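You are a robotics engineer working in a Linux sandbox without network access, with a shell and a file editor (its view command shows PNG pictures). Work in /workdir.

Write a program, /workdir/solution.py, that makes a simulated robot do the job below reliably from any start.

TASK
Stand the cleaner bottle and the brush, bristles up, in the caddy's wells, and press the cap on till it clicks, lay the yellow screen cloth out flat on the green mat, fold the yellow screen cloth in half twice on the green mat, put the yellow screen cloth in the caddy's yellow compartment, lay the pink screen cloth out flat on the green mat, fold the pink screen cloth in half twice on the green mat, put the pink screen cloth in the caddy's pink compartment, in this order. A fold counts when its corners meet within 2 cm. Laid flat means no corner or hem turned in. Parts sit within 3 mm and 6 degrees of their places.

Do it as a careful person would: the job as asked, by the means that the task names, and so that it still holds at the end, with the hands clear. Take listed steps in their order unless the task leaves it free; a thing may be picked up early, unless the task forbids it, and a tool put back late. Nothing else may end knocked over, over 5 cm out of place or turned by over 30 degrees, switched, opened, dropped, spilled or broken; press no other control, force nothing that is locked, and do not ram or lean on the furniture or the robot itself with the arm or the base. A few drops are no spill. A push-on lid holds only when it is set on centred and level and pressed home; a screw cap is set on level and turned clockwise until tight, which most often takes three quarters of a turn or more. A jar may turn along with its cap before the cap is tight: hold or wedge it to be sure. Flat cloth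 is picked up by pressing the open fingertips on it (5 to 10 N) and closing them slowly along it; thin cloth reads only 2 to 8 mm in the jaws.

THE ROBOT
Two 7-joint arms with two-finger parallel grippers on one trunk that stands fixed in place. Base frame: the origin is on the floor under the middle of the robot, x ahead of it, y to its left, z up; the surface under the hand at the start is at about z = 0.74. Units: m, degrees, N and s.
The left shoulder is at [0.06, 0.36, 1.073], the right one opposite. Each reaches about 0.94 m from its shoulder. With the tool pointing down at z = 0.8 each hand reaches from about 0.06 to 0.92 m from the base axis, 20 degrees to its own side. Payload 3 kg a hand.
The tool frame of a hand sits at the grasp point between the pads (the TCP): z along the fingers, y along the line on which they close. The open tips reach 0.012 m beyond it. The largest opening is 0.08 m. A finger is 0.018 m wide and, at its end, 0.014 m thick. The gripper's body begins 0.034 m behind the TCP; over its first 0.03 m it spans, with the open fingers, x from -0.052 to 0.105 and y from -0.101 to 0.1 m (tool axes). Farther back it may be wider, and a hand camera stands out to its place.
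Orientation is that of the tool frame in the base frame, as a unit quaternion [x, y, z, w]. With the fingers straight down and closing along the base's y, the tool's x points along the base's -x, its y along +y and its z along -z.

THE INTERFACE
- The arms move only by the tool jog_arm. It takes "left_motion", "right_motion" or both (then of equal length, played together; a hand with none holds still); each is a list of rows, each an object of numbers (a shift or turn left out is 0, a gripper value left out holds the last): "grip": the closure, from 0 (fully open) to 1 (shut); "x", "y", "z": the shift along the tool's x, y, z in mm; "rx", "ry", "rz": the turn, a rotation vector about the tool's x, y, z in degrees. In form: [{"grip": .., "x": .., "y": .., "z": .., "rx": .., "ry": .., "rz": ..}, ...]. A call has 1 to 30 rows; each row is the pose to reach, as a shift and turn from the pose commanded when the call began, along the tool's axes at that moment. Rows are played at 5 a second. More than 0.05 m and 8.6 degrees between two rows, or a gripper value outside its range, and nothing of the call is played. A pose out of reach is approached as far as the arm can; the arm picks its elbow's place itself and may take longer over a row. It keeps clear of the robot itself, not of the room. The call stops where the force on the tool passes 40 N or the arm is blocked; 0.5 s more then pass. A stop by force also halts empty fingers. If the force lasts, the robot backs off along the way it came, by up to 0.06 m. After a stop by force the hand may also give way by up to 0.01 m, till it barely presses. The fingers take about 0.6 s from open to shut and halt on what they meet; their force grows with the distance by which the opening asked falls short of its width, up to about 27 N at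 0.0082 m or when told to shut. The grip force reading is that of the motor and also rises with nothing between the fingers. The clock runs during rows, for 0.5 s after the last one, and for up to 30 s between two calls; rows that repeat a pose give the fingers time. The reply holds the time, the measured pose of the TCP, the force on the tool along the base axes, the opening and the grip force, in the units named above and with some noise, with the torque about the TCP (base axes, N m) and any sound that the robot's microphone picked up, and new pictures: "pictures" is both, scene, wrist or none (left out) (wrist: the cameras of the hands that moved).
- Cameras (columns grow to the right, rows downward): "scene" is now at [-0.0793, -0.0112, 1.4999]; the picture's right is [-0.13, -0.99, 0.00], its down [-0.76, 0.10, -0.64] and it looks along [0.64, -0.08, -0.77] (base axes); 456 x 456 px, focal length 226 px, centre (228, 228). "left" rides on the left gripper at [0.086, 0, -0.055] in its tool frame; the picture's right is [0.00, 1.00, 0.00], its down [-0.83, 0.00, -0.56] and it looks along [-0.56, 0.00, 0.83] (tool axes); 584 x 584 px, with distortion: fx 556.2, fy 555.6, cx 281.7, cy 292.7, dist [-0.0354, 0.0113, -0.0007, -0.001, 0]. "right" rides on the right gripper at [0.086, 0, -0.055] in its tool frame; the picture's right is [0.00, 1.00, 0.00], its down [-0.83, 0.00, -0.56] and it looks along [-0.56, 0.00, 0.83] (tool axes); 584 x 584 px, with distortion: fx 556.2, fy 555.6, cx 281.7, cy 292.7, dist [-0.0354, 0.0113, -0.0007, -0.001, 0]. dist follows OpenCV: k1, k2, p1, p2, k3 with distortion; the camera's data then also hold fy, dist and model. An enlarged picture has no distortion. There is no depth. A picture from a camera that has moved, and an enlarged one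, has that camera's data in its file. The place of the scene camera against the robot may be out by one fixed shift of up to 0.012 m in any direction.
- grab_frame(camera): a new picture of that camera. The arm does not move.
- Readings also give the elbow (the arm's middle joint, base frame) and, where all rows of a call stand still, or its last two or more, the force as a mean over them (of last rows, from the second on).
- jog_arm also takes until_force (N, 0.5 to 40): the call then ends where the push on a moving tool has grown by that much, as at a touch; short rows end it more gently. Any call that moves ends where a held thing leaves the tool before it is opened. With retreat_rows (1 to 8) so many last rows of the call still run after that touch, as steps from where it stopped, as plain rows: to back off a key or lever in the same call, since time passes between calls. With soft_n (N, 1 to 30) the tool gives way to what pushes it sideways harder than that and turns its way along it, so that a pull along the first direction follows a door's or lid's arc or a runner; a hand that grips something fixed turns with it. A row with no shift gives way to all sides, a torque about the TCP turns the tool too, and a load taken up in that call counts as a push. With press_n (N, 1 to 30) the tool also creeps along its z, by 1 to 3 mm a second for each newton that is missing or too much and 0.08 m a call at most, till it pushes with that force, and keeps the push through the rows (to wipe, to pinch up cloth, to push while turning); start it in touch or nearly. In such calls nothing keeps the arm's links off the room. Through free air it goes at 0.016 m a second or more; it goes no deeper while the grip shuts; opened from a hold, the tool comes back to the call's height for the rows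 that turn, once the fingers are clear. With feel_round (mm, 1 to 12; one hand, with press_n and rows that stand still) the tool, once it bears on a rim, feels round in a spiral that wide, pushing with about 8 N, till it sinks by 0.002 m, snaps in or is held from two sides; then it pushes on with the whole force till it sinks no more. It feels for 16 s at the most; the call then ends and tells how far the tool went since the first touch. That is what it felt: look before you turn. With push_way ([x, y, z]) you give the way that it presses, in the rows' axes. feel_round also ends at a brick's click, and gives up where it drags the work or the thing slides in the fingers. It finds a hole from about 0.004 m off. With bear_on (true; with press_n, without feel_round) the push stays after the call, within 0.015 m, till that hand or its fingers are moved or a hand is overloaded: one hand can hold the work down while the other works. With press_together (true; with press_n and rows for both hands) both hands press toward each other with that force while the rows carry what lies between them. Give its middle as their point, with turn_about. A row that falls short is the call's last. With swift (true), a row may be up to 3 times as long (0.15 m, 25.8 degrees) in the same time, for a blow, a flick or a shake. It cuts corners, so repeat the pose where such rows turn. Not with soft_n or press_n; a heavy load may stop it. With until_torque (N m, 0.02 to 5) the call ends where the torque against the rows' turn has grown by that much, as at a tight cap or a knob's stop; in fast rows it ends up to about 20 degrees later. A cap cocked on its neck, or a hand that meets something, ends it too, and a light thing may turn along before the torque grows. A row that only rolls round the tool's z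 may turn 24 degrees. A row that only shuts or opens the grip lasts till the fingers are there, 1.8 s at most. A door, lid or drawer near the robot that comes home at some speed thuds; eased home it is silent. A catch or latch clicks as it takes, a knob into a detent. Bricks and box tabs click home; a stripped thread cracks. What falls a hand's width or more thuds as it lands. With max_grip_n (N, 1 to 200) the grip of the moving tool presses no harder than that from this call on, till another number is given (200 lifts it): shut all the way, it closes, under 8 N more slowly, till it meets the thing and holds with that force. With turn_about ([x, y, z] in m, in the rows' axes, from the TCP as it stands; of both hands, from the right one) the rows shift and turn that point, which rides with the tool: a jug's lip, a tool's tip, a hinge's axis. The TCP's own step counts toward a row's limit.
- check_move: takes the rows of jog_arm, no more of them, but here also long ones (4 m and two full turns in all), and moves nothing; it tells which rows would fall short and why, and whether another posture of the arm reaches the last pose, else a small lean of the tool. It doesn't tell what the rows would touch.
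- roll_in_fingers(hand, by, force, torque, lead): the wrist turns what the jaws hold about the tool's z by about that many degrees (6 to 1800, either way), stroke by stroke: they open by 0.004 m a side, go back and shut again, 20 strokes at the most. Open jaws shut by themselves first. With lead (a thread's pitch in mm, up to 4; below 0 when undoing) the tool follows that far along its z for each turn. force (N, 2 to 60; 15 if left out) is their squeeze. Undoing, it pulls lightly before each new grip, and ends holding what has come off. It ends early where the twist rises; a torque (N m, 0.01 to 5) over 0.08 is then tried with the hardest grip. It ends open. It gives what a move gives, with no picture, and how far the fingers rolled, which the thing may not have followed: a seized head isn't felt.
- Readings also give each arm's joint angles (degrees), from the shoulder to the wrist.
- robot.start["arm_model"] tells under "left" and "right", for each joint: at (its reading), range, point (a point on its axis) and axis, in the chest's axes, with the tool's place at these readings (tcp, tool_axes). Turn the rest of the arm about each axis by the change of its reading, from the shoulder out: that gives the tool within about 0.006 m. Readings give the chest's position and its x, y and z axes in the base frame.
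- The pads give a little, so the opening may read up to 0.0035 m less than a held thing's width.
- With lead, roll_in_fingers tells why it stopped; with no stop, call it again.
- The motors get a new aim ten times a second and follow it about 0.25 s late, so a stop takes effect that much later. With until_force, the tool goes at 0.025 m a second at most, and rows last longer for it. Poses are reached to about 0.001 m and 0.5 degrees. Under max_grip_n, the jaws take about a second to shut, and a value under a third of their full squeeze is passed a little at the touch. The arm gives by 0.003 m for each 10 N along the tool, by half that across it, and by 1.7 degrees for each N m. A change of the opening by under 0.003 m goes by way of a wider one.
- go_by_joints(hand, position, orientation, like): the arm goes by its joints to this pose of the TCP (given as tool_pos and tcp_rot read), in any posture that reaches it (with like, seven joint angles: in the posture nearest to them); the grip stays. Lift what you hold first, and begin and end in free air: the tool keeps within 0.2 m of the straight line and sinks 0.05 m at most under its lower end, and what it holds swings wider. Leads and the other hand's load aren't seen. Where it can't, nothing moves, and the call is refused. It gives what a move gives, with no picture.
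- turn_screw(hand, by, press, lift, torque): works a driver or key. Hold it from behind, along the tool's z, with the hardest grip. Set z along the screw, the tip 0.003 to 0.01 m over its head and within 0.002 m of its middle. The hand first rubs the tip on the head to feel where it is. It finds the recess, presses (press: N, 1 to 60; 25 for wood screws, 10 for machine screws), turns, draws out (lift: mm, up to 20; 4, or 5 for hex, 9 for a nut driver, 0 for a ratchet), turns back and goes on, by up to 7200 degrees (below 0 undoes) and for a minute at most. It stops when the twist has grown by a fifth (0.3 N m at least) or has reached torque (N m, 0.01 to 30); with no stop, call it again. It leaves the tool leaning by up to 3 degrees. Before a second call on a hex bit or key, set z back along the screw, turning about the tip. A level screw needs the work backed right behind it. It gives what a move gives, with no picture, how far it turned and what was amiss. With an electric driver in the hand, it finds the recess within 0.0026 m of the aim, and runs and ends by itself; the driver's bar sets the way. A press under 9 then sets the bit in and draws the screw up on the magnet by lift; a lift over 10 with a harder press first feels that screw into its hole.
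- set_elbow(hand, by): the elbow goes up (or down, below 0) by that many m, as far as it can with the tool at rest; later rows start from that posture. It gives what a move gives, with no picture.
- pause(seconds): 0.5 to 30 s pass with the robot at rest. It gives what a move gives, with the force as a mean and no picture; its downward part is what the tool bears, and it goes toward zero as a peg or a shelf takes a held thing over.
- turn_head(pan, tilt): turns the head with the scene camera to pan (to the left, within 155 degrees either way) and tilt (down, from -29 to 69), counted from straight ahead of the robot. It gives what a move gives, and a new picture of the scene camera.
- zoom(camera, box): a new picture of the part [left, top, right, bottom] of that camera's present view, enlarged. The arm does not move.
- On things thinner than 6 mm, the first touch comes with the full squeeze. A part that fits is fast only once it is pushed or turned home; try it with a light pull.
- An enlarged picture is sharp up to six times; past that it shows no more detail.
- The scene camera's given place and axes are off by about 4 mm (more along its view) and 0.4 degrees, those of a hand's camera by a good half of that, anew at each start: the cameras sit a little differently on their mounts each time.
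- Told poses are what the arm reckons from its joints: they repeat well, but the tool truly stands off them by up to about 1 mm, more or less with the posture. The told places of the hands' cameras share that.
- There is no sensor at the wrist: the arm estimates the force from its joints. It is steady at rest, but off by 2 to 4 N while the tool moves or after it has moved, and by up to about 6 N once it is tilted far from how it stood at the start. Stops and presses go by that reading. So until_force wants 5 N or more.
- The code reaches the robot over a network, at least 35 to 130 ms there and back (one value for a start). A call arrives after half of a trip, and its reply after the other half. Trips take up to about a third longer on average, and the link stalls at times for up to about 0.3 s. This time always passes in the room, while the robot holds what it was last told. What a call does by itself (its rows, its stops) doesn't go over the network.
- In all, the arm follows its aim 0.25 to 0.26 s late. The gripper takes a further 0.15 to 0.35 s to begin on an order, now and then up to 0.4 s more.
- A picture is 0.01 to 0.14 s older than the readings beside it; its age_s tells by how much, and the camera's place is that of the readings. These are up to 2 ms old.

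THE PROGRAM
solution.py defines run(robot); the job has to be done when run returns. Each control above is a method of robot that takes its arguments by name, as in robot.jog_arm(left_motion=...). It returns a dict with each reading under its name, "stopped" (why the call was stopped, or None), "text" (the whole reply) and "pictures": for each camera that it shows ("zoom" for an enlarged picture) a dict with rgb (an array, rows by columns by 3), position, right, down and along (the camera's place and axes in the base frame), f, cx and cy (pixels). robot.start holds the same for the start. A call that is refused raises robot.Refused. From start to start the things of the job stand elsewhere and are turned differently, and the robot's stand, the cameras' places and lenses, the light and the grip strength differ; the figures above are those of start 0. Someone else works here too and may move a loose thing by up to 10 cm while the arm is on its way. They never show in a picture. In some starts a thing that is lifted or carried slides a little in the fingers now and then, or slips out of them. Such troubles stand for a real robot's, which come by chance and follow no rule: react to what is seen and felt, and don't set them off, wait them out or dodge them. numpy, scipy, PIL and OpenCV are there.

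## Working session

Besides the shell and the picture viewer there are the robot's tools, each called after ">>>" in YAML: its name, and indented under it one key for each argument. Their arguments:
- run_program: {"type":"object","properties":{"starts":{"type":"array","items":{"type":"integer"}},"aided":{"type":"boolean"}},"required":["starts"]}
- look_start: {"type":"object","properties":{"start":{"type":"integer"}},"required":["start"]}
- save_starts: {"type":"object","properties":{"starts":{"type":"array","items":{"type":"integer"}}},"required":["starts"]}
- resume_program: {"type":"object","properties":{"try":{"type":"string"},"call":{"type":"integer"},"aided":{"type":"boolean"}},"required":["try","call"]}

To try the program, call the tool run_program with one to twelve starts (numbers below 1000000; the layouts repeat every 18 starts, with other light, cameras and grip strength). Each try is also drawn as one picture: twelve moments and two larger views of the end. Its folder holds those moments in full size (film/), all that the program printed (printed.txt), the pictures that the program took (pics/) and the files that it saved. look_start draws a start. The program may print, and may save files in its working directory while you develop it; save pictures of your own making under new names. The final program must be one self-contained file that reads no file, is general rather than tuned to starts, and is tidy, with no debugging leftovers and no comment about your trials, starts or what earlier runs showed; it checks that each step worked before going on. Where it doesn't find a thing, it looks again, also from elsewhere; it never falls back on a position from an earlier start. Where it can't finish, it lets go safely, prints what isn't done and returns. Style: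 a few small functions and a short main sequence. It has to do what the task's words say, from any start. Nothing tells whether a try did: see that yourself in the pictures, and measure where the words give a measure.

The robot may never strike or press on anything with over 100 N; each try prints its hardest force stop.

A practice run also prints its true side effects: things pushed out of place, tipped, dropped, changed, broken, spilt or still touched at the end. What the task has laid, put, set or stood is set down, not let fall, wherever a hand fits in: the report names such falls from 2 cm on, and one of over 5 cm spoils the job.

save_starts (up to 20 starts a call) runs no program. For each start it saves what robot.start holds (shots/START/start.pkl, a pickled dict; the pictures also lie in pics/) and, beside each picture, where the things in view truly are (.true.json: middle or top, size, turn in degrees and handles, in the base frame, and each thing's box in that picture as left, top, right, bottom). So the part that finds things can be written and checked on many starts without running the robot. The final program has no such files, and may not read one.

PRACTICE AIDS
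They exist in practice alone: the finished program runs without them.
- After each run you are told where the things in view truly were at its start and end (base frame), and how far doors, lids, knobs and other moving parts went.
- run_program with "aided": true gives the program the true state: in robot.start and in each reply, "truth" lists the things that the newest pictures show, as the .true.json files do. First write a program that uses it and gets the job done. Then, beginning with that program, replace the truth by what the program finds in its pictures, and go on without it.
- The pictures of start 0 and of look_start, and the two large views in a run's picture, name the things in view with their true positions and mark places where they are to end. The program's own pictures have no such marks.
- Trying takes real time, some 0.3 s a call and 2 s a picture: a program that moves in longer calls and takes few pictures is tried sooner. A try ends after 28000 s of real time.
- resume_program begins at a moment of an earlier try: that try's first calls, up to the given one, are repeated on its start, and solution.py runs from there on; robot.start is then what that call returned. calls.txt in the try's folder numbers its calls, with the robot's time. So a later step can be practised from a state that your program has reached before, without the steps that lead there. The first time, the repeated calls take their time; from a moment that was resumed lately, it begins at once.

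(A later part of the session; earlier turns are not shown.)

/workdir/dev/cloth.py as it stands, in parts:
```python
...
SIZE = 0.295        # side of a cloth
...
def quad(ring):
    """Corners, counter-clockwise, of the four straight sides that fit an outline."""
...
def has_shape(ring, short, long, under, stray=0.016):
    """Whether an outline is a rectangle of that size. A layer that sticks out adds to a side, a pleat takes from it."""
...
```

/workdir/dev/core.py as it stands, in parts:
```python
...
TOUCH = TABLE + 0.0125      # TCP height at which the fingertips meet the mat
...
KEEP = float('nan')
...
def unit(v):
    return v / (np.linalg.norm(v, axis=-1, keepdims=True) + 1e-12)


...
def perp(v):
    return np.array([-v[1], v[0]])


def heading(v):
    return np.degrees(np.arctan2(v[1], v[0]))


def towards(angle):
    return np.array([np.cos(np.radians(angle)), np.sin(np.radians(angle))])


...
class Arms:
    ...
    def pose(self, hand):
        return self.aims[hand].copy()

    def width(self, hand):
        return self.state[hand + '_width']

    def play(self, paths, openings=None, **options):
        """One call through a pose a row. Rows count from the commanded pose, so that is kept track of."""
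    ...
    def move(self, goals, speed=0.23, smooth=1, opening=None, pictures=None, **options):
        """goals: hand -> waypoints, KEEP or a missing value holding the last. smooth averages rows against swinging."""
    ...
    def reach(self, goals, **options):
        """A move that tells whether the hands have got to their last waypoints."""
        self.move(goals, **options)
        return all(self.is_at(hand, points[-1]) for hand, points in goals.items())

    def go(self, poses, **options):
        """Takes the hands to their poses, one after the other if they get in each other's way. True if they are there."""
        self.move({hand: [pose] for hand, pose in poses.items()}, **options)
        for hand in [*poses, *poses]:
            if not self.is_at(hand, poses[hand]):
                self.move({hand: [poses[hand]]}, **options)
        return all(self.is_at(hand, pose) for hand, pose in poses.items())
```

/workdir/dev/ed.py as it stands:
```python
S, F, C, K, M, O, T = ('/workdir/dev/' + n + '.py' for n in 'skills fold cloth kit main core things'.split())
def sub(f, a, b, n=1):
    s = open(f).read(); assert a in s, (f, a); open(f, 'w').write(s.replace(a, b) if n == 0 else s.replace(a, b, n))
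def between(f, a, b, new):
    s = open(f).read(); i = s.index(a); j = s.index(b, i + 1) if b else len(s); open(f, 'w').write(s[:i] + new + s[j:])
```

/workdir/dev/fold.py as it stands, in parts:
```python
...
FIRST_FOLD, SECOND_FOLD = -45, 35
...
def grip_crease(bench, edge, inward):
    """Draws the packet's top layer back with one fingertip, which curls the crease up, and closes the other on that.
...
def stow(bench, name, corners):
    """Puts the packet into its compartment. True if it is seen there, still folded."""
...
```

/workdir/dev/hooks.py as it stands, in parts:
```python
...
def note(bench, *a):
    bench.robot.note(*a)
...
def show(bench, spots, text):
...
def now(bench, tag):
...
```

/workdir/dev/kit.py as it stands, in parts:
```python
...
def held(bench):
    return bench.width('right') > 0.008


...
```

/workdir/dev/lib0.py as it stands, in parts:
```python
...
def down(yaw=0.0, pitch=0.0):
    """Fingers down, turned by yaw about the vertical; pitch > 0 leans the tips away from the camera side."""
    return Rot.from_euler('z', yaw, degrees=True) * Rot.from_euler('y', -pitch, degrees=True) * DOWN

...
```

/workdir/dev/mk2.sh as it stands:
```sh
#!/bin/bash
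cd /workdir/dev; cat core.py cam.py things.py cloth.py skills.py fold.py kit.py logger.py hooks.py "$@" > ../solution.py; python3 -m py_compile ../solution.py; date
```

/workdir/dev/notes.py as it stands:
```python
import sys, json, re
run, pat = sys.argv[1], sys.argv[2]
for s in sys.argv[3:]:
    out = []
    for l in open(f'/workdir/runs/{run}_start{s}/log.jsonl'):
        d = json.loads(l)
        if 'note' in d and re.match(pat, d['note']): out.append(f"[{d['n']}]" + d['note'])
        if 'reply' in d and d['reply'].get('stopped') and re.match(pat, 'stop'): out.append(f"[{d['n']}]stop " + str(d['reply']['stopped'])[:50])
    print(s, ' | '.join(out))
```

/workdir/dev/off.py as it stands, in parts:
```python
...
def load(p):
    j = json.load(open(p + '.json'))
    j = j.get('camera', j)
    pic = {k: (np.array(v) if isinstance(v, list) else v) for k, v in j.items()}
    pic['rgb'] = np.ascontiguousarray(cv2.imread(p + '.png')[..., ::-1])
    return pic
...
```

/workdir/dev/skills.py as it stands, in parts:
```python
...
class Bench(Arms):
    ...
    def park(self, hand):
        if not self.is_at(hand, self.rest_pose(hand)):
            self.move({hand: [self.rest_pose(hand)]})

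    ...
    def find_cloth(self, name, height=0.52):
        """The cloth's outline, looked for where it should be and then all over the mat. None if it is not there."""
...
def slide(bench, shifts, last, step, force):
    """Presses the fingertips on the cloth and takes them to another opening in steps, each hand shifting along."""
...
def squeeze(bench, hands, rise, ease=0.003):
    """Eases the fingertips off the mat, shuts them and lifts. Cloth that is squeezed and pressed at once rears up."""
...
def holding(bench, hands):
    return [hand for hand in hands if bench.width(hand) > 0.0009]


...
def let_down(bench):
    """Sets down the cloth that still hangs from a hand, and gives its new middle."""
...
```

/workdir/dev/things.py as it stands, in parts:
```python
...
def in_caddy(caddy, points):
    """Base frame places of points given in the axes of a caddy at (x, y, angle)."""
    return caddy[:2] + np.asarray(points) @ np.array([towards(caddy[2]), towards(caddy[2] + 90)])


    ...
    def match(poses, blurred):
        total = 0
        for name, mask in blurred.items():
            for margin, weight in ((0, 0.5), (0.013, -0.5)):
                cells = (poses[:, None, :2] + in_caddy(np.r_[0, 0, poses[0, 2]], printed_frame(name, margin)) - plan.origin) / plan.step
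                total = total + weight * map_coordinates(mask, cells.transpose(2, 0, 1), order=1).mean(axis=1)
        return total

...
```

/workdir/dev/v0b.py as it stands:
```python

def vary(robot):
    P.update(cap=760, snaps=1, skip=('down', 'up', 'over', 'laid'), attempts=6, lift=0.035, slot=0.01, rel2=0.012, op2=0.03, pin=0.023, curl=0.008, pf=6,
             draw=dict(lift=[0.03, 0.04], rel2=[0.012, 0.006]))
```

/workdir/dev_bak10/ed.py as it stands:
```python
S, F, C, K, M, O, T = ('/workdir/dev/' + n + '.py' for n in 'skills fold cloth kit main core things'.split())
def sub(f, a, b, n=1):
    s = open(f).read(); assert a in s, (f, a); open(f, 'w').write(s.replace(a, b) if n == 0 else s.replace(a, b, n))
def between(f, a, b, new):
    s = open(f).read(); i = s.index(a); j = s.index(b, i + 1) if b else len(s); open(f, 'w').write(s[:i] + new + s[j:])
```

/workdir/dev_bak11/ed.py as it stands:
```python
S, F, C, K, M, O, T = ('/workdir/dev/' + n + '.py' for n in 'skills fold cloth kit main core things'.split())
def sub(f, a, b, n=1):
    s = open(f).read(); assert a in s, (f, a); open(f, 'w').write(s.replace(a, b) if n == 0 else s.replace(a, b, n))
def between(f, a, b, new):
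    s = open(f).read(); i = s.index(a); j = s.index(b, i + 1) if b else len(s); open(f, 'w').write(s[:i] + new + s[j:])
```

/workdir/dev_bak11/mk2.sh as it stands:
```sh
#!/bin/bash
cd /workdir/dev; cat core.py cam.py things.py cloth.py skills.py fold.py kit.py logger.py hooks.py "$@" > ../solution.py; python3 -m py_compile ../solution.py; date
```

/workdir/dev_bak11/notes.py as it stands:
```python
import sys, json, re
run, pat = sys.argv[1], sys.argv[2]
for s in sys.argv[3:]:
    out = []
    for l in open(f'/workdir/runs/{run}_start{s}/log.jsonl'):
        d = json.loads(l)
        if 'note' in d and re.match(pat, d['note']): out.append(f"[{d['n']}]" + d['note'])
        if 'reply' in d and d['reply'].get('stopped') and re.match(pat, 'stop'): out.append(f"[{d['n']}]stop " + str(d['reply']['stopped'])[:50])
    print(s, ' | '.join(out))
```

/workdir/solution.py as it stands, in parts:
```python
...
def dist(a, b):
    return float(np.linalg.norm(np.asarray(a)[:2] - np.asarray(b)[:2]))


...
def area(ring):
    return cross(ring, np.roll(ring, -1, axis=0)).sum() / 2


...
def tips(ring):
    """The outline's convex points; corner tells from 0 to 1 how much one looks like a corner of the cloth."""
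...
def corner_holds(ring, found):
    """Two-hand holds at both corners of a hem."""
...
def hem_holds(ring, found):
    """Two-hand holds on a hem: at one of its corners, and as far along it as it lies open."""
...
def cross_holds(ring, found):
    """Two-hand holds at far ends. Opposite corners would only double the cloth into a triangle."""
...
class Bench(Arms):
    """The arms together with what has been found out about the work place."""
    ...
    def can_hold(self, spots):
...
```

View /workdir/view/a.png

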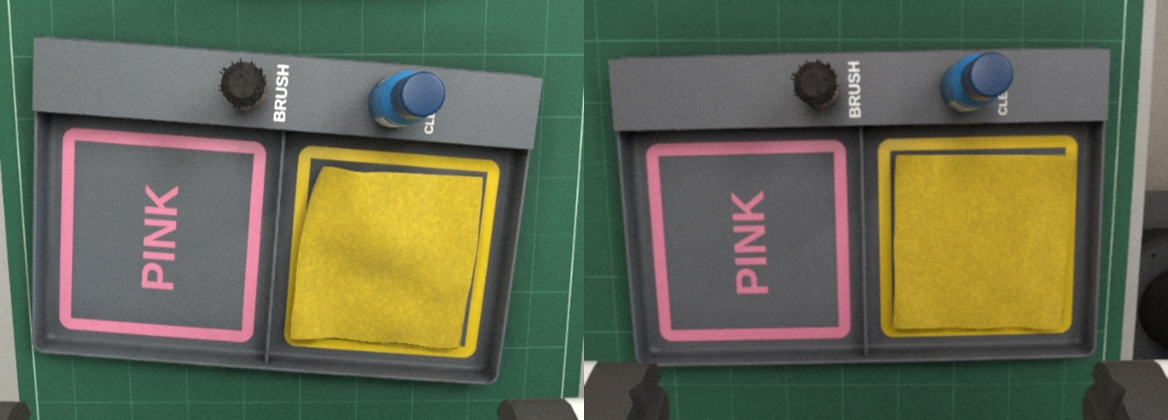

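```bash
cd /workdir
python3 - <<'E'
exec(open('/workdir/dev/ed.py').read())
between(F, "# The right hand's course over a wall", "def middle_line", '''# The right hand's course over a wall of the caddy: how far past the wall, the TCP's height, the roll
OVER_WALL = ((-0.029, 0.94, 35), (-0.019, 0.902, 35), (0.036, 0.885, 30), (0.096, 0.84, 20), (0.131, 0.8, 8),
             (0.144, 0.77, 0), (0.156, 0.764, 0))
INWARD = {'yellow': 1, 'pink': -1}      # from a compartment's outer wall, along the caddy
LEAN = -12      # keeps the right hand's camera off the bottle and the brush


''')
between(F, "def grip_crease(", "def stow(", '''def grip_crease(bench, edge, inward, yaw):
    """Draws the packet's top layer back with one fingertip, which curls the crease up, and closes the other on that.

    True if all four layers are held.
    """
    bench.park('left')
    if not bench.go({'right': (*(edge + inward * 0.0035), TOUCH + 0.06, yaw, LEAN, 0)}, opening=0.039, max_grip_n=200):
        return False
    bench.move({'right': [(KEEP, KEEP, TOUCH + 0.012)]}, speed=0.1)
    bench.play({'right': [bench.pose('right')] * 6}, press_n=6)
    bench.move({'right': [bench.pose('right')[:2] + inward * 0.008]}, speed=0.01, press_n=6)
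    slide(bench, {'right': inward * 0.0135}, 0.012, 0.004, 6)
    squeeze(bench, ['right'], 0.002, 0.002)
    now(bench, 'shut')
    note(bench, 'packet', bench.width('right'))
    if 0.0043 < bench.width('right') < 0.0085:
        return True
    bench.move({'right': [()]}, opening=0.03)
    bench.move({'right': [(KEEP, KEEP, TOUCH + 0.08)]})
    return False


def take_packet(bench, name, corners):
    """Takes the folded cloth by its last crease, nearer to the open side, and lifts it till it hangs. True if it is held."""
    for _ in range(3):
        a, b = max(zip(corners, np.roll(corners, -1, axis=0)), key=lambda side: sum(side) @ towards(SECOND_FOLD))
        edge, inward = (a + b) / 2 + 0.022 * unit(b - a), perp(unit(b - a))
        show(bench, {}, 'take')
        if grip_crease(bench, edge, inward, heading(-inward) + 90 * INWARD[name]):
            bench.move({'right': [(*(edge + inward * 0.07), 0.85), (*(edge + inward * 0.12), 0.94)]}, speed=0.1, smooth=3)
            return bool(holding(bench, ['right']))
        ring = bench.find_cloth(name, 0.45)
        if not has_shape(ring, SIZE / 2, SIZE / 2, 0.012):
            break
        corners = quad(ring)
    return False


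def over_caddy(bench, place, z, roll):
    """The right hand's pose at a place in the caddy's axes, rolled about the level crease that it holds."""
    yaw, pitch, roll = Rot.from_euler('ZXY', [bench.caddy[2] + 90, roll, -LEAN], degrees=True).as_euler('ZYX', degrees=True)
    return (*in_caddy(bench.caddy, place), z, yaw, -pitch, roll)


def lay_in(bench, name):
    """Draws the hanging packet over its compartment's outer wall, which strokes its layers together, and lays it down."""
    way = INWARD[name]
    course = [over_caddy(bench, (way * (past - 0.193), 0.0315 + way * 0.012), z, way * roll) for past, z, roll in OVER_WALL]
    beside = over_caddy(bench, (-0.12, 0.16), 0.94, 0)
    if not (bench.reach({'right': [beside, course[0]]}, speed=0.12, smooth=4) and holding(bench, ['right'])
            and bench.reach({'right': course[1:]}, speed=0.08, smooth=3)):
        note(bench, 'LOST over the caddy', bench.width('right'))
        bench.places[name] = let_down(bench)
        return
    bench.move({'right': [()]}, opening=0.02)
    bench.move({'right': [(KEEP, KEEP, 0.9)]})


''')
E
cat dev/mock.py | head -100
```

```text
"""Kinematic stand-in used only to catch crashes before a real try."""
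import sys, os, pickle, numpy as np, cv2, random
from scipy.spatial.transform import Rotation as Rot
os.makedirs('/tmp/mock', exist_ok=True); os.chdir('/tmp/mock')
S = {}; exec(compile(open('/workdir/solution.py').read(), 'solution.py', 'exec'), S)
class Refused(Exception): pass
class Robot:
    Refused = Refused
    def __init__(s, n, seed):
        s.start = pickle.load(open(f'/workdir/shots/{n}/start.pkl', 'rb')); s.rng = np.random.default_rng(seed)
        import json, glob
        s.start['truth'] = json.load(open(glob.glob(f'/workdir/shots/{n}/**/*scene.true.json', recursive=True)[0]))
        if isinstance(s.start['truth'], dict): s.start['truth'] = [v for v in s.start['truth'].values() if isinstance(v, list)][0]
        s.st = {k: v for k, v in s.start.items() if k != 'pictures'}; s.calls = 0; s.worst = {}
        s.mx, s.my = [t for t in s.start['truth'] if t['name'] == 'green mat'][0]['top'][:2]
    def pic(s, h):
        R = Rot.from_quat(s.st[h + '_tcp_rot']); p = dict(s.start['pictures'][h])
        p.update(position=np.array(s.st[h + '_tool_pos']) + R.apply([.086, 0, -.055]), right=R.apply([0, 1, 0]), down=R.apply([-.829, 0, -.559]), along=R.apply([-.559, 0, .829]))
        late = []; im = np.zeros((584, 584, 3), np.uint8); im[:] = (60, 120, 90)
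        B = S['_B'][0] if S['_B'] else None
        for nm, col, c in (('yellow', (200, 170, 50), (s.mx - .08, s.my + .3)), ('pink', (220, 110, 150), (s.mx + .15, s.my + .48))):
            q = np.array([[-1, -1], [1, -1], [1, 1], [-1, 1]]) * .1475; k = s.rng.integers(4); a = s.rng.normal() * .06
            st, arg = S['_F'].get(nm, (0, 0))
            if B and nm in B.places and (nm == 'yellow' or 'yellow' in S['_IN']): c = B.places[nm]
            if st == 0 and nm == 'pink' and 'yellow' not in S['_IN']: q = q * .4
            elif st == 0:
                if k == 1: q = np.array([q[0], q[1], q[2], q[2] * .6 + q[3] * .4])
                if k == 2: q = q * s.rng.uniform(.3, 1, (4, 2))
                if k == 3: q = q[:3]
            elif st == 1: q = q * (.5, 1); a = arg
            elif st == 2: q = q * .515; a = arg
            if nm in S['_IN']: late.append((col, q, S['in_caddy'](B.caddy, S['COMPARTMENTS'][nm]), np.radians(B.caddy[2]))); continue
            q = q @ np.array([[np.cos(a), np.sin(a)], [-np.sin(a), np.cos(a)]]) + c
            cv2.fillPoly(im, [S['project'](p, np.c_[q, np.full(len(q), .74)]).astype(np.int32)], col)
        c = [t for t in s.start['truth'] if t['name'] == 'cleaning caddy'][0]; cad = np.array([*c['centre'][:2], c['yaw'] + 90])
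        px = lambda q: S['project'](p, np.c_[S['in_caddy'](cad, q), np.full(len(q), .744)]).astype(np.int32)
        cv2.fillPoly(im, [px(S['rectangle']((0, 0), .195, .128))], (130, 130, 130))
        for n, col in (('yellow', (230, 210, 60)), ('pink', (240, 150, 190))):
            cv2.fillPoly(im, [px(S['printed_frame'](n, .005)), px(S['printed_frame'](n, -.005))], col)
        for col, q, c, a in late:
            q = q @ np.array([[np.cos(a), np.sin(a)], [-np.sin(a), np.cos(a)]]) + c
            cv2.fillPoly(im, [S['project'](p, np.c_[q, np.full(len(q), .745)]).astype(np.int32)], col)
        if not hasattr(s, 'parts'): s.parts = {k: S['in_caddy'](cad, q) for k, q in (('BOTTLE', (-.05, 0)), ('BRUSH', (.05, .06)), ('CAP', (-.145, .065)))}
        for k, col in (('CAP', (30, 50, 110)), ('BRUSH', (140, 105, 65)), ('BOTTLE', (50, 130, 210))):
            m = S['painted'](p, S[k], np.r_[s.parts[k], .744], S['UP']); im[m == 2] = col; im[m == 1] = (200, 200, 200)
        p['rgb'] = im
        return p
    def go_by_joints(s, hand, position, orientation, like):
        import json; json.dumps([position, orientation, like])
        s.st[hand + '_tool_pos'], s.st[hand + '_tcp_rot'], s.st[hand + '_joint angles'] = position, orientation, like
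        return {**s.st, 'stopped': None, 'text': '', 'pictures': {}}
    def grab_frame(s, camera):
        return {**s.st, 'pictures': {camera: s.pic(camera.replace('scene', 'left'))}}
    def jog_arm(s, pictures=None, **kw):
        s.calls += 1; moved = []
        assert len({len(kw[k]) for k in kw if k.endswith('_motion')}) == 1
        for h in ('left', 'right'):
            rows = kw.get(h + '_motion')
            if rows is None: continue
            assert 1 <= len(rows) <= 30; moved.append(h)
            p0, R0 = np.array(s.st[h + '_tool_pos']), Rot.from_quat(s.st[h + '_tcp_rot']); lp, lr = np.zeros(3), Rot.identity()
            for r in rows:
                p, q = np.array([r.get(k, 0) for k in 'xyz']) / 1000, Rot.from_rotvec([r.get('r' + k, 0) for k in 'xyz'], degrees=True)
                assert np.isfinite(p).all() and np.linalg.norm(p - lp) <= .05 and np.degrees((lr.inv() * q).magnitude()) <= 8.6, (p - lp, np.degrees((lr.inv() * q).magnitude()))
                lp, lr = p, q
                P_, R_ = p0 + R0.apply(p), R0 * q
                w = P_ - R_.apply([0, 0, .207]) - np.array([.06, .36 * S['SIDE'][h], 1.073]); z_ = R_.apply([0, 0, 1]); d = float(np.hypot(np.linalg.norm(w - z_ * (w @ z_)) - .088, w @ z_))
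                f = sys._getframe(1); names = []
                while f: names.append(f.f_code.co_name); f = f.f_back
                fn = [n for n in names if n not in ('call', 'play', 'move', 'go', 'hover')][0]
                if d > s.worst.get((fn, h), (0,))[0]: s.worst[fn, h] = (round(d, 3), P_.round(2).tolist())
                if 'grip' in r: s.st[h + '_width'] = max(.08 * (1 - r['grip']), .005 if s.rng.random() < .97 else 0)
            s.st[h + '_tool_pos'], s.st[h + '_tcp_rot'] = p0 + R0.apply(lp), (R0 * lr).as_quat()
        if hasattr(s, 'parts') and 'right' in moved:
            tcp = s.st['right_tool_pos']; g = kw['right_motion'][-1].get('grip')
            if g is not None: s.held = next((k for k, q in s.parts.items() if g > .95 and np.linalg.norm(q - tcp[:2]) < .005), None)
            if getattr(s, 'held', None): s.parts[s.held] = tcp[:2].copy(); s.st['right_width'] = S[s.held].grip_width
        if s.rng.random() < .05: s.st[moved[0] + '_joint angles'] = [0, 0, 50, 100, 0, 0, 0]
        s.st['time'] += .2 * len(rows or kw[moved[0] + '_motion']) + .6
        return {**s.st, 'truth': s.start['truth'], 'stopped': None, 'heard': 'snap' if 'feel_round' in kw else None, 'text': '', 'pictures': {h: s.pic(h) for h in moved} if pictures else {}}
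S['_B'] = []; S['_F'] = {}; S['_IN'] = set()
_init = S['Bench'].__init__
def init(self, r): _init(self, r); S['_B'][:] = [self]
S['Bench'].__init__ = init
_fold = S['fold']
def fold(bench, name, angle):
    a = _fold(bench, name, angle)
    if a: S['_F'][name] = (1 if angle < 0 else 2, np.radians(angle))
    return a
S['fold'] = fold
_lay = S['lay_in']
def lay_in(bench, name): _lay(bench, name); S['_IN'].add(name)
S['lay_in'] = lay_in
for n in map(int, sys.argv[1:]):
    S['_S'].clear(); S['_S']['n'] = 0; S['_F'].clear(); S['_IN'].clear(); S['_B'].clear()
    r = Robot(n, n); S['run'](r); print(n, 'calls', r.calls, 'time', round(r.st['time']), {k: v for k, v in r.worst.items() if v[0] > .713})
```

```bash
cd /workdir; cat dev/seq.py dev/sheet.py | head -30; python3 dev/seq.py 075 300 17 10 106 103; python3 dev/notes.py 075 '^shape (1[7-9]|2[0-9])' 106 103 | cut -c1-120
```

```text
import sys, glob, cv2, numpy as np, re
run, size, first, count = sys.argv[1], int(sys.argv[2]), int(sys.argv[3]), int(sys.argv[4])
rows = []
for s in sys.argv[5:]:
    row = []
    for i in range(first, first + count):
        im = cv2.imread(f'/workdir/runs/{run}_start{s}/o{i}.jpg') if glob.glob(f'/workdir/runs/{run}_start{s}/o{i}.jpg') else None
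        im = np.zeros((size, size, 3), np.uint8) if im is None else cv2.resize(im, (size, size), interpolation=cv2.INTER_AREA)
        cv2.putText(im, f'{s}.{i}', (2, 13), 0, 0.45, (255, 255, 0), 1); row.append(im)
    rows.append(np.hstack(row))
cv2.imwrite('/workdir/view/a.png', np.vstack(rows))
import sys, cv2, numpy as np, glob, os
# usage: sheet.py out size cols files...
out, size, cols = sys.argv[1], int(sys.argv[2]), int(sys.argv[3])
ims = []
for f in sys.argv[4:]:
    im = cv2.imread(f)
    if im is None: continue
    s = size / max(im.shape[:2])
    im = cv2.resize(im, None, fx=s, fy=s, interpolation=cv2.INTER_AREA if s < 1 else cv2.INTER_CUBIC)
    t = np.zeros((size, size, 3), np.uint8); t[:im.shape[0], :im.shape[1]] = im[:size, :size]
    cv2.putText(t, os.path.basename(f)[:-4], (3, 14), 0, 0.5, (255, 255, 0), 1)
    ims.append(t)
while len(ims) % cols: ims.append(np.zeros_like(ims[0]))
cv2.imwrite(out, np.vstack([np.hstack(ims[k:k + cols]) for k in range(0, len(ims), cols)]))
106 [229]shape 17 pink 0.91 [260, 276, 291, 297, 382, 413] [260, 268, 280, 296] 22 | [237]shape 18 pink 0.82 [227, 260, 
103 [204]shape 17 pink 0.47 [81, 85, 162, 181, 247, 326] [220, 228, 363, 244] 79 | [215]shape 18 pink 0.5 [111, 121, 148
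```

View /workdir/view/a.png

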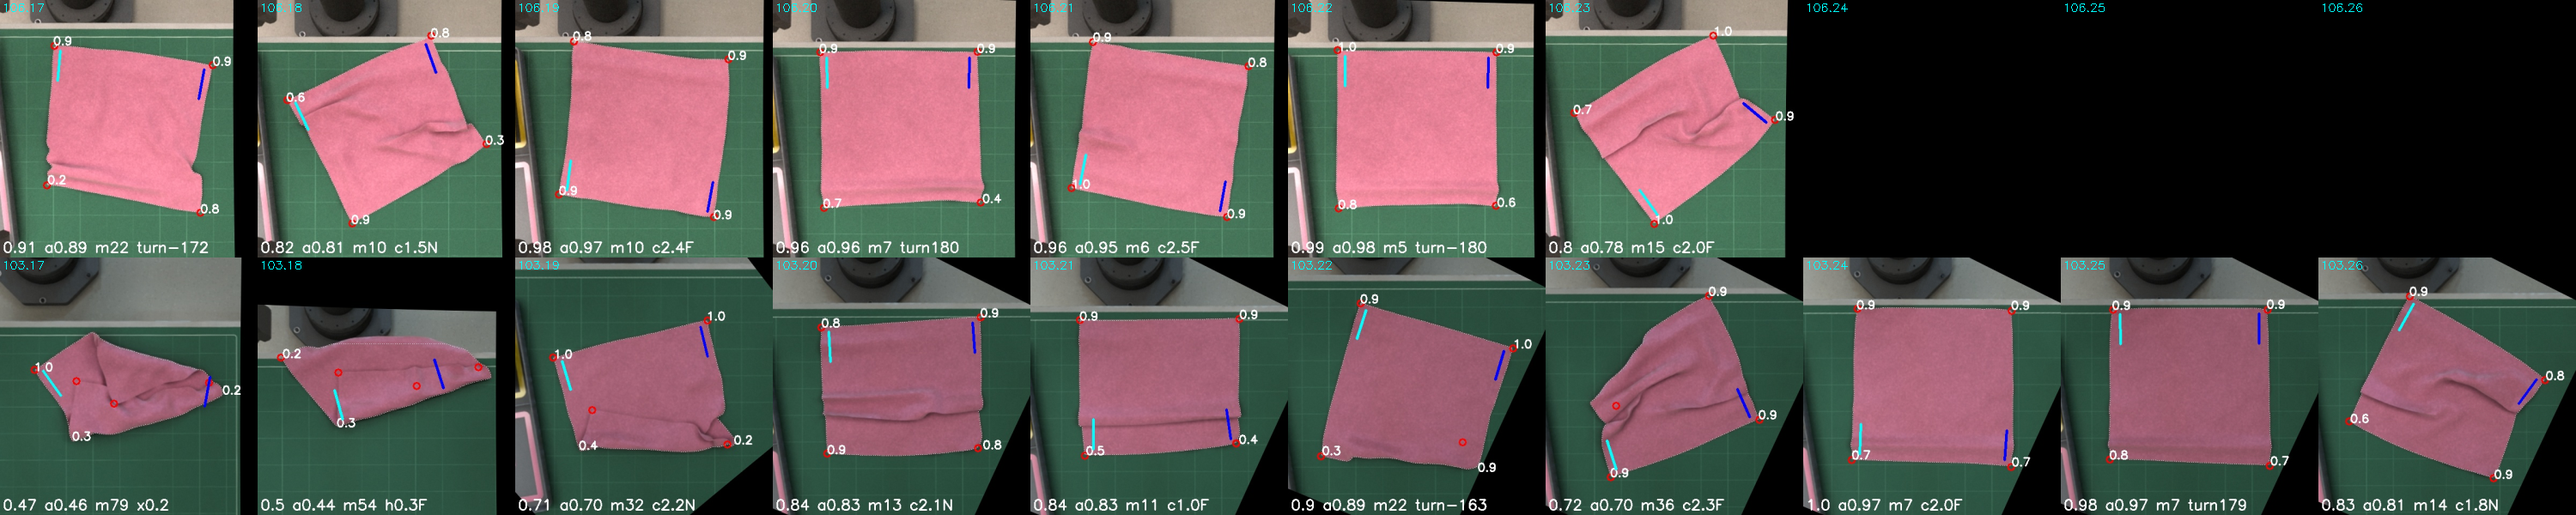

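```bash
cd /workdir; python3 - <<'E'
import json,re
import numpy as np
for s in range(96,108):
    L=[json.loads(l) for l in open(f'runs/075_start{s}/log.jsonl')]
    act=None
    for i,d in enumerate(L):
        t=d.get('note','')
        if t.startswith('act'): act=t
        if t.startswith('gap'): gap=t
        if t.startswith('down') and re.search(r' c\d.\dF',act):
            R=[]
            for e in L[i+1:]:
                if 'reply' in e and e['args'].get('press_n'): R.append(e)
                elif 'reply' in e: break
            sh=[e['note'] for e in L[i:] if e.get('note','').startswith('shape')][:1]
            r=R[-1]['reply']; m=re.search(r'short by[^\)]*',r['text'])
            dn=eval('['+t[5:].replace('] [','],[')+']')
            print(s,act[4:],'gap',' '.join(gap.split()[1:3]),[round(float(v)*1000,1) for v in gap.split()[-2:]],'n',len(R),'dx',[round((r[h+'_tool_pos'][0]-p[0])*1000) for h,p in zip(('left','right'),dn)],'w',[round(r[h+'_width']*1000) for h in ('left','right')],'x',dn[0][0],'SHORT' if m else '', sh and ' '.join(sh[0].split()[3:4]+sh[0].split()[-5:]))
E
```

```text
96 4 c2.1F gap 0.26 0.27 [2.6, 3.2] n 1 dx [49, 51] w [80, 80] x 0.643  0.97 [275, 288, 302, 297] 12
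96 6 c1.6F gap 0.257 0.277 [2.6, 2.5] n 1 dx [50, 50] w [80, 80] x 0.643  0.99 [293, 298, 292, 289] 8
96 16 c1.9F gap 0.247 0.259 [2.5, 4.2] n 1 dx [50, 50] w [80, 80] x 0.643  0.9 [296, 282, 282, 261] 16
97 22 c2.2F gap 0.269 0.277 [2.6, 2.6] n 1 dx [48, 49] w [80, 80] x 0.593  0.97 [286, 295, 290, 290] 7
98 6 c2.6F gap 0.265 0.277 [2.6, 2.6] n 1 dx [51, 50] w [80, 80] x 0.643  0.99 [290, 301, 294, 296] 4
98 14 c2.4F gap 0.261 0.272 [2.6, 2.6] n 1 dx [50, 51] w [80, 80] x 0.643  0.99 [293, 293, 301, 289] 5
99 4 c0.4F gap 0.248 0.272 [3.4, 3.4] n 1 dx [49, 50] w [80, 80] x 0.595  0.8 [294, 232, 296, 242] 9
99 5 c2.0F gap 0.27 0.281 [3.1, 2.8] n 1 dx [50, 50] w [80, 80] x 0.595  0.83 [230, 295, 265, 298] 19
99 6 c2.1F gap 0.28 0.293 [3.1, 4.2] n 1 dx [49, 51] w [80, 80] x 0.595  0.85 [298, 234, 296, 263] 19
99 10 c2.4F gap 0.27 0.279 [2.5, 2.8] n 1 dx [50, 50] w [80, 80] x 0.595  1.0 [293, 298, 299, 289] 8
99 18 c0.9F gap 0.239 0.278 [3.9, 2.5] n 1 dx [50, 50] w [80, 80] x 0.595  0.62 [180, 253, 210, 334] 38
100 5 c2.0F gap 0.26 0.274 [2.7, 2.7] n 1 dx [49, 50] w [80, 80] x 0.595  0.99 [292, 294, 302, 293] 5
101 6 c2.2F gap 0.262 0.277 [2.7, 2.7] n 1 dx [51, 49] w [80, 80] x 0.594  1.0 [293, 302, 293, 293] 4
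101 15 c1.7F gap 0.244 0.288 [2.0, 2.7] n 1 dx [51, 51] w [80, 80] x 0.594  0.96 [299, 291, 267, 297] 8
101 16 c1.9F gap 0.255 0.27 [2.7, 2.7] n 1 dx [50, 50] w [79, 80] x 0.594  1.0 [294, 294, 296, 295] 4
102 10 c1.4F gap 0.251 0.264 [7.8, 4.3] n 1 dx [49, 50] w [80, 80] x 0.643  0.67 [217, 306, 173, 290] 17
102 12 c2.2F gap 0.267 0.279 [2.7, 2.7] n 1 dx [50, 50] w [80, 80] x 0.643  0.98 [283, 298, 294, 296] 10
102 14 c2.3F gap 0.264 0.276 [2.7, 2.7] n 1 dx [51, 50] w [80, 80] x 0.643  1.0 [294, 298, 302, 293] 5
103 11 c1.2F gap 0.248 0.282 [1.9, 3.4] n 1 dx [50, 50] w [80, 79] x 0.693  1.0 [297, 294, 288, 295] 7
103 21 c1.0F gap 0.248 0.272 [2.6, 2.4] n 1 dx [50, 50] w [79, 80] x 0.693  0.9 [292, 274, 242, 310] 22
103 23 c2.3F gap 0.26 0.274 [2.6, 2.6] n 1 dx [50, 51] w [80, 80] x 0.693  1.0 [284, 301, 290, 292] 7
103 24 c2.0F gap 0.272 0.276 [2.6, 2.6] n 1 dx [49, 51] w [80, 80] x 0.693  0.98 [280, 301, 293, 293] 7
105 2 c0.8F gap 0.242 0.312 [2.3, 2.7] n 3 dx [21, 23] w [80, 80] x 0.643  0.84 [312, 222, 274, 297] 24
105 4 c2.3F gap 0.267 0.278 [2.7, 2.7] n 1 dx [49, 50] w [80, 80] x 0.643  1.0 [297, 292, 300, 295] 4
106 6 c0.9F gap 0.223 0.279 [14.1, 2.7] n 1 dx [50, 50] w [80, 80] x 0.593  0.99 [290, 290, 292, 295] 8
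106 16 c0.6F gap 0.256 0.285 [3.4, 2.1] n 1 dx [51, 52] w [80, 80] x 0.593  0.91 [260, 268, 280, 296] 22
106 19 c2.4F gap 0.267 0.276 [2.7, 2.7] n 1 dx [49, 50] w [80, 80] x 0.593  0.96 [292, 291, 299, 274] 7
106 21 c2.5F gap 0.263 0.272 [2.7, 2.7] n 1 dx [50, 50] w [80, 80] x 0.593  0.99 [293, 291, 300, 282] 5
107 5 c1.9F gap 0.251 0.276 [2.4, 2.4] n 1 dx [49, 50] w [80, 80] x 0.593  0.97 [286, 296, 289, 284] 8
107 6 c2.0F gap 0.271 0.279 [2.4, 2.4] n 1 dx [48, 49] w [80, 80] x 0.593  1.0 [291, 285, 297, 290] 5
107 11 c2.3F gap 0.257 0.278 [2.4, 2.4] n 1 dx [49, 50] w [80, 80] x 0.593  0.63 [293, 184, 298, 179] 5
107 12 c2.4F gap 0.263 0.278 [2.4, 2.4] n 1 dx [51, 50] w [80, 80] x 0.593  0.63 [185, 292, 184, 299] 9
107 23 c2.0F gap 0.259 0.276 [2.8, 2.4] n 1 dx [48, 49] w [80, 80] x 0.593  1.0 [294, 287, 297, 293] 5
```

```bash
cd /workdir; bash dev/mk2.sh main.py v0b.py; cat > dev/why.py <<'E'
import sys, json, re, glob
S={}; exec(open('/workdir/solution.py').read(), S); globals().update({k:v for k,v in S.items() if not k.startswith('__')})
def bench_of(d):
    L=[json.loads(l) for l in open(d+'/log.jsonl')]
    b=Bench.__new__(Bench); b.other=None
    b.mat=np.array(eval([x['note'] for x in L if x.get('note','').startswith('mat')][0][4:]))
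    c=[t for x in L for t in x.get('reply',{}).get('truth',[]) if t['name']=='cleaning caddy'][0]; b.caddy=np.array([*c['centre'][:2],c['yaw']+90])
    acts={int(x['note'].split()[1]):(x['note'].split()+[''])[2] for x in L if x.get('note','').startswith('act')}
    names={int(x['note'].split()[1]):x['note'].split()[2] for x in L if x.get('note','').startswith('seen')}
    return b,acts,names
if __name__=='__main__':
  for s in sys.argv[2:]:
    d=f'/workdir/runs/{sys.argv[1]}_start{s}'; b,acts,names=bench_of(d); first=min(k for k in names if names[k]=='yellow')
    for n,a in acts.items():
        if a!='drag' or n<=first: continue
        b.other=np.load(f'{d}/ring{first-1}.npy') if names[n]=='yellow' else None
        ring=np.load(f'{d}/ring{n}.npy'); f=tips(ring)
        H=[*corner_holds(ring,f),*hem_holds(ring,f),*cross_holds(ring,f)]
        good=[h for h in H if h.worth>0.1]
        print(s,n,names[n][0],'a%.2f'%(area(ring)/SIZE**2),'len %.2f'%max(dist(p.at,q.at) for p in f for q in f),'corners',[round(float(t.corner),1) for t in f],'holds',len(H),len(good),'best %.2f'%max([h.worth for h in H]+[0]),'can',sum(b.can_hold(h.spots) for h in H),sum(b.can_hold(h.spots) for h in good),ring.min(0).round(2),ring.max(0).round(2))
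E
python3 dev/why.py 075 97 99 102 104 105 106 107
```

```text
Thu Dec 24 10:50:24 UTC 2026
97 3 y a0.25 len 0.22 corners [0.9, 0.0, 0.1, 0.6, 0.0, 0.0, 0.8] holds 0 0 best 0.00 can 0 0 [0.35 0.23] [0.54 0.44]
97 4 y a0.26 len 0.22 corners [1.0, 0.0, 0.0, 0.7, 0.0, 0.0, 0.9] holds 4 3 best 0.38 can 0 0 [0.35 0.23] [0.54 0.44]
97 5 y a0.38 len 0.36 corners [0.0, 0.0, 0.1, 0.1] holds 7 0 best 0.10 can 6 0 [0.37 0.08] [0.52 0.43]
97 6 y a0.43 len 0.39 corners [0.0, 0.0, 0.0, 0.0] holds 8 0 best 0.09 can 8 0 [0.38 0.1 ] [0.57 0.47]
97 7 y a0.36 len 0.38 corners [0.0, 0.0, 0.0, 0.0] holds 12 0 best 0.09 can 11 0 [0.36 0.05] [0.53 0.4 ]
97 9 y a0.38 len 0.33 corners [0.0, 0.1, 0.6, 0.0, 0.0, 0.0] holds 14 2 best 0.27 can 11 0 [ 0.42 -0.02] [0.6  0.31]
97 10 y a0.24 len 0.27 corners [0.0, 0.0, 0.0, 0.3, 0.3] holds 4 0 best 0.10 can 4 0 [0.38 0.16] [0.54 0.41]
97 11 y a0.21 len 0.25 corners [0.3, 0.0, 0.0, 0.0, 0.0, 0.2] holds 0 0 best 0.00 can 0 0 [0.41 0.3 ] [0.6 0.5]
97 12 y a0.23 len 0.27 corners [0.0, 0.0, 0.0, 0.4] holds 2 0 best 0.07 can 2 0 [0.39 0.14] [0.54 0.41]
97 13 y a0.25 len 0.24 corners [0.1, 0.0, 0.0, 0.0, 0.2] holds 0 0 best 0.00 can 0 0 [0.38 0.24] [0.62 0.42]
97 14 y a0.28 len 0.28 corners [0.0, 0.1, 0.0, 0.0, 0.0, 0.1, 0.1] holds 4 0 best 0.08 can 2 0 [0.4  0.13] [0.56 0.41]
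97 15 y a0.33 len 0.26 corners [0.0, 0.0, 0.0, 0.2, 0.5, 0.5] holds 0 0 best 0.00 can 0 0 [0.42 0.18] [0.6  0.43]
97 16 y a0.23 len 0.20 corners [0.1, 0.1, 0.1, 0.0, 0.2, 0.1, 0.0, 0.0] holds 2 1 best 0.11 can 0 0 [0.42 0.23] [0.57 0.42]
97 17 y a0.20 len 0.20 corners [0.0, 0.8, 0.0, 0.2, 0.0, 0.0] holds 0 0 best 0.00 can 0 0 [0.42 0.28] [0.58 0.45]
99 3 y a0.44 len 0.35 corners [0.5, 0.2, 0.0, 0.0] holds 15 6 best 0.15 can 4 0 [0.34 0.03] [0.53 0.34]
99 15 p a0.23 len 0.20 corners [0.0, 0.2, 0.1, 0.0, 0.1, 0.4] holds 0 0 best 0.00 can 0 0 [0.63 0.33] [0.83 0.49]
99 16 p a0.32 len 0.25 corners [0.0, 0.0, 0.1, 0.1, 0.3, 0.0] holds 0 0 best 0.00 can 0 0 [0.41 0.14] [0.58 0.36]
99 17 p a0.31 len 0.31 corners [0.0, 0.1, 0.0, 0.2, 0.0, 0.0] holds 11 0 best 0.09 can 8 0 [0.37 0.07] [0.53 0.39]
102 4 y a0.28 len 0.29 corners [0.0, 0.0, 0.4, 0.1, 0.3, 0.0] holds 18 6 best 0.21 can 0 0 [ 0.48 -0.11] [0.77 0.02]
102 7 y a0.42 len 0.34 corners [0.0, 0.0, 0.1, 0.0, 0.0] holds 13 0 best 0.09 can 6 0 [ 0.45 -0.07] [0.75 0.17]
102 19 p a0.27 len 0.23 corners [0.0, 0.1, 0.3, 0.3, 0.2, 0.1] holds 6 4 best 0.17 can 0 0 [0.68 0.32] [0.86 0.52]
104 2 y a0.28 len 0.21 corners [0.1, 0.1, 0.6, 0.1, 0.0] holds 0 0 best 0.00 can 0 0 [0.36 0.23] [0.55 0.44]
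104 9 p a0.37 len 0.27 corners [0.1, 0.0, 0.9, 0.6, 0.0, 0.1, 0.0] holds 13 7 best 0.19 can 0 0 [0.66 0.24] [0.87 0.49]
104 11 p a0.40 len 0.35 corners [0.0, 0.1, 0.0, 0.0, 0.1, 0.1] holds 15 1 best 0.10 can 11 1 [ 0.4  -0.07] [0.59 0.28]
104 13 p a0.31 len 0.35 corners [0.0, 0.0, 0.0, 0.0, 0.0, 0.0, 0.1] holds 14 1 best 0.10 can 11 1 [ 0.41 -0.06] [0.56 0.3 ]
105 9 p a0.30 len 0.22 corners [0.0, 0.0, 0.3, 0.4, 0.1, 0.8, 0.2, 0.0] holds 1 1 best 0.16 can 0 0 [0.72 0.32] [0.91 0.52]
105 10 p a0.36 len 0.34 corners [0.0, 0.0, 0.0, 0.0] holds 8 0 best 0.08 can 8 0 [0.47 0.13] [0.62 0.46]
105 13 p a0.23 len 0.32 corners [0.0, 0.0, 0.1, 0.0, 0.0, 0.0] holds 8 0 best 0.09 can 0 0 [0.4  0.04] [0.52 0.36]
105 17 p a0.34 len 0.31 corners [0.0, 0.0, 0.5, 0.0, 0.0] holds 6 0 best 0.08 can 6 0 [0.45 0.01] [0.61 0.33]
106 11 p a0.25 len 0.24 corners [0.1, 0.0, 0.0, 0.0, 0.1, 0.0, 0.4] holds 4 0 best 0.09 can 0 0 [0.62 0.42] [0.85 0.58]
106 12 p a0.35 len 0.27 corners [0.1, 0.2, 0.4, 0.0] holds 5 2 best 0.12 can 0 0 [0.39 0.3 ] [0.61 0.51]
107 3 y a0.22 len 0.22 corners [0.1, 0.0, 0.3, 0.0, 0.0, 0.1, 0.0] holds 0 0 best 0.00 can 0 0 [0.38 0.14] [0.53 0.36]
107 18 p a0.19 len 0.18 corners [0.0, 0.0, 0.5, 0.0, 0.0, 0.0, 0.0, 0.2] holds 0 0 best 0.00 can 0 0 [0.6 0.3] [0.77 0.44]
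107 19 p a0.18 len 0.19 corners [0.3, 0.0, 0.1, 0.0, 0.7, 0.4] holds 0 0 best 0.00 can 0 0 [0.42 0.17] [0.57 0.34]
107 20 p a0.19 len 0.20 corners [0.1, 0.0, 0.0, 0.3, 0.0, 0.2] holds 0 0 best 0.00 can 0 0 [0.39 0.15] [0.56 0.3 ]
```

```bash
cd /workdir; cat > dev/trans.py <<'E'
import sys, json, re, glob, numpy as np, collections
T=collections.defaultdict(list)
for run in sys.argv[1:]:
  for d in glob.glob(f'/workdir/runs/{run}_start*'):
    L=[json.loads(l) for l in open(d+'/log.jsonl')]
    seq=[]
    for x in L:
        t=x.get('note','')
        if t.startswith('seen'): w=t.split(); seq.append(dict(name=w[2],a=float(re.search(r' a(\d\.\d+)',t).group(1)),act='',miss=False,t=float(w[-1])))
        elif t.startswith('act') and seq: seq[-1]['act']=(t.split()+[''])[2]
        elif t.startswith(('MISS','LOST')) and seq: seq[-1]['miss']=True
    first=min([i for i,s in enumerate(seq) if s['name']=='yellow']+[99])
    for i,s in enumerate(seq[:-1]):
        if i<=first or not re.match(r'drag|x\d|h\d|c\d',s['act']) or s['a']>0.6 or seq[i+1]['name']!=s['name']: continue
        k=s['act'] if s['act'][0] in 'dx' else s['act'][0]+('<.25' if float(s['act'][1:4])<0.25 else '<.45' if float(s['act'][1:4])<0.45 else '<.75' if float(s['act'][1:4])<0.75 else '+')
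        if k=='drag': k+= '-after-'+seq[i-1]['act'][:1]
        n=next((j-i for j in range(i+1,len(seq)) if seq[j]['a']>0.7 or seq[j]['name']!=s['name']),None)
        T[k].append((s['a'],seq[i+1]['a'],s['miss'],n if n else len(seq)-i+3,seq[i+1]['t']-s['t']))
for k in sorted(T):
    v=np.array(T[k],float); print(k.ljust(14),len(v),'a %.2f -> %.2f'%(v[:,0].mean(),v[:,1].mean()),'p>.6 %.2f'%(v[:,1]>0.6).mean(),'miss %.2f'%v[:,2].mean(),'steps %.1f'%v[:,3].mean(),'secs %.0f'%v[:,4].mean())
E
python3 dev/trans.py 039 068 070 071 075
```

```text
c+             66 a 0.49 -> 0.73 p>.6 0.61 miss 0.15 steps 2.6 secs 31
c<.25          1 a 0.38 -> 0.42 p>.6 0.00 miss 0.00 steps 4.0 secs 34
c<.45          6 a 0.42 -> 0.54 p>.6 0.17 miss 0.17 steps 2.5 secs 31
c<.75          12 a 0.42 -> 0.53 p>.6 0.33 miss 0.33 steps 4.2 secs 31
drag-after-    4 a 0.26 -> 0.30 p>.6 0.00 miss 0.00 steps 6.8 secs 28
drag-after-c   2 a 0.34 -> 0.44 p>.6 0.00 miss 0.00 steps 5.5 secs 26
drag-after-d   98 a 0.27 -> 0.32 p>.6 0.00 miss 0.14 steps 6.8 secs 26
drag-after-h   29 a 0.31 -> 0.29 p>.6 0.00 miss 0.10 steps 7.2 secs 26
drag-after-s   24 a 0.26 -> 0.33 p>.6 0.00 miss 0.00 steps 5.8 secs 29
drag-after-x   23 a 0.35 -> 0.33 p>.6 0.00 miss 0.09 steps 6.7 secs 28
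h+             37 a 0.49 -> 0.60 p>.6 0.46 miss 0.30 steps 3.7 secs 29
h<.25          46 a 0.36 -> 0.45 p>.6 0.17 miss 0.09 steps 4.3 secs 35
h<.45          72 a 0.36 -> 0.44 p>.6 0.14 miss 0.10 steps 5.9 secs 36
h<.75          54 a 0.44 -> 0.65 p>.6 0.57 miss 0.11 steps 2.9 secs 34
x0.1           29 a 0.36 -> 0.45 p>.6 0.17 miss 0.10 steps 5.3 secs 34
x0.2           47 a 0.39 -> 0.45 p>.6 0.13 miss 0.11 steps 5.1 secs 34
```

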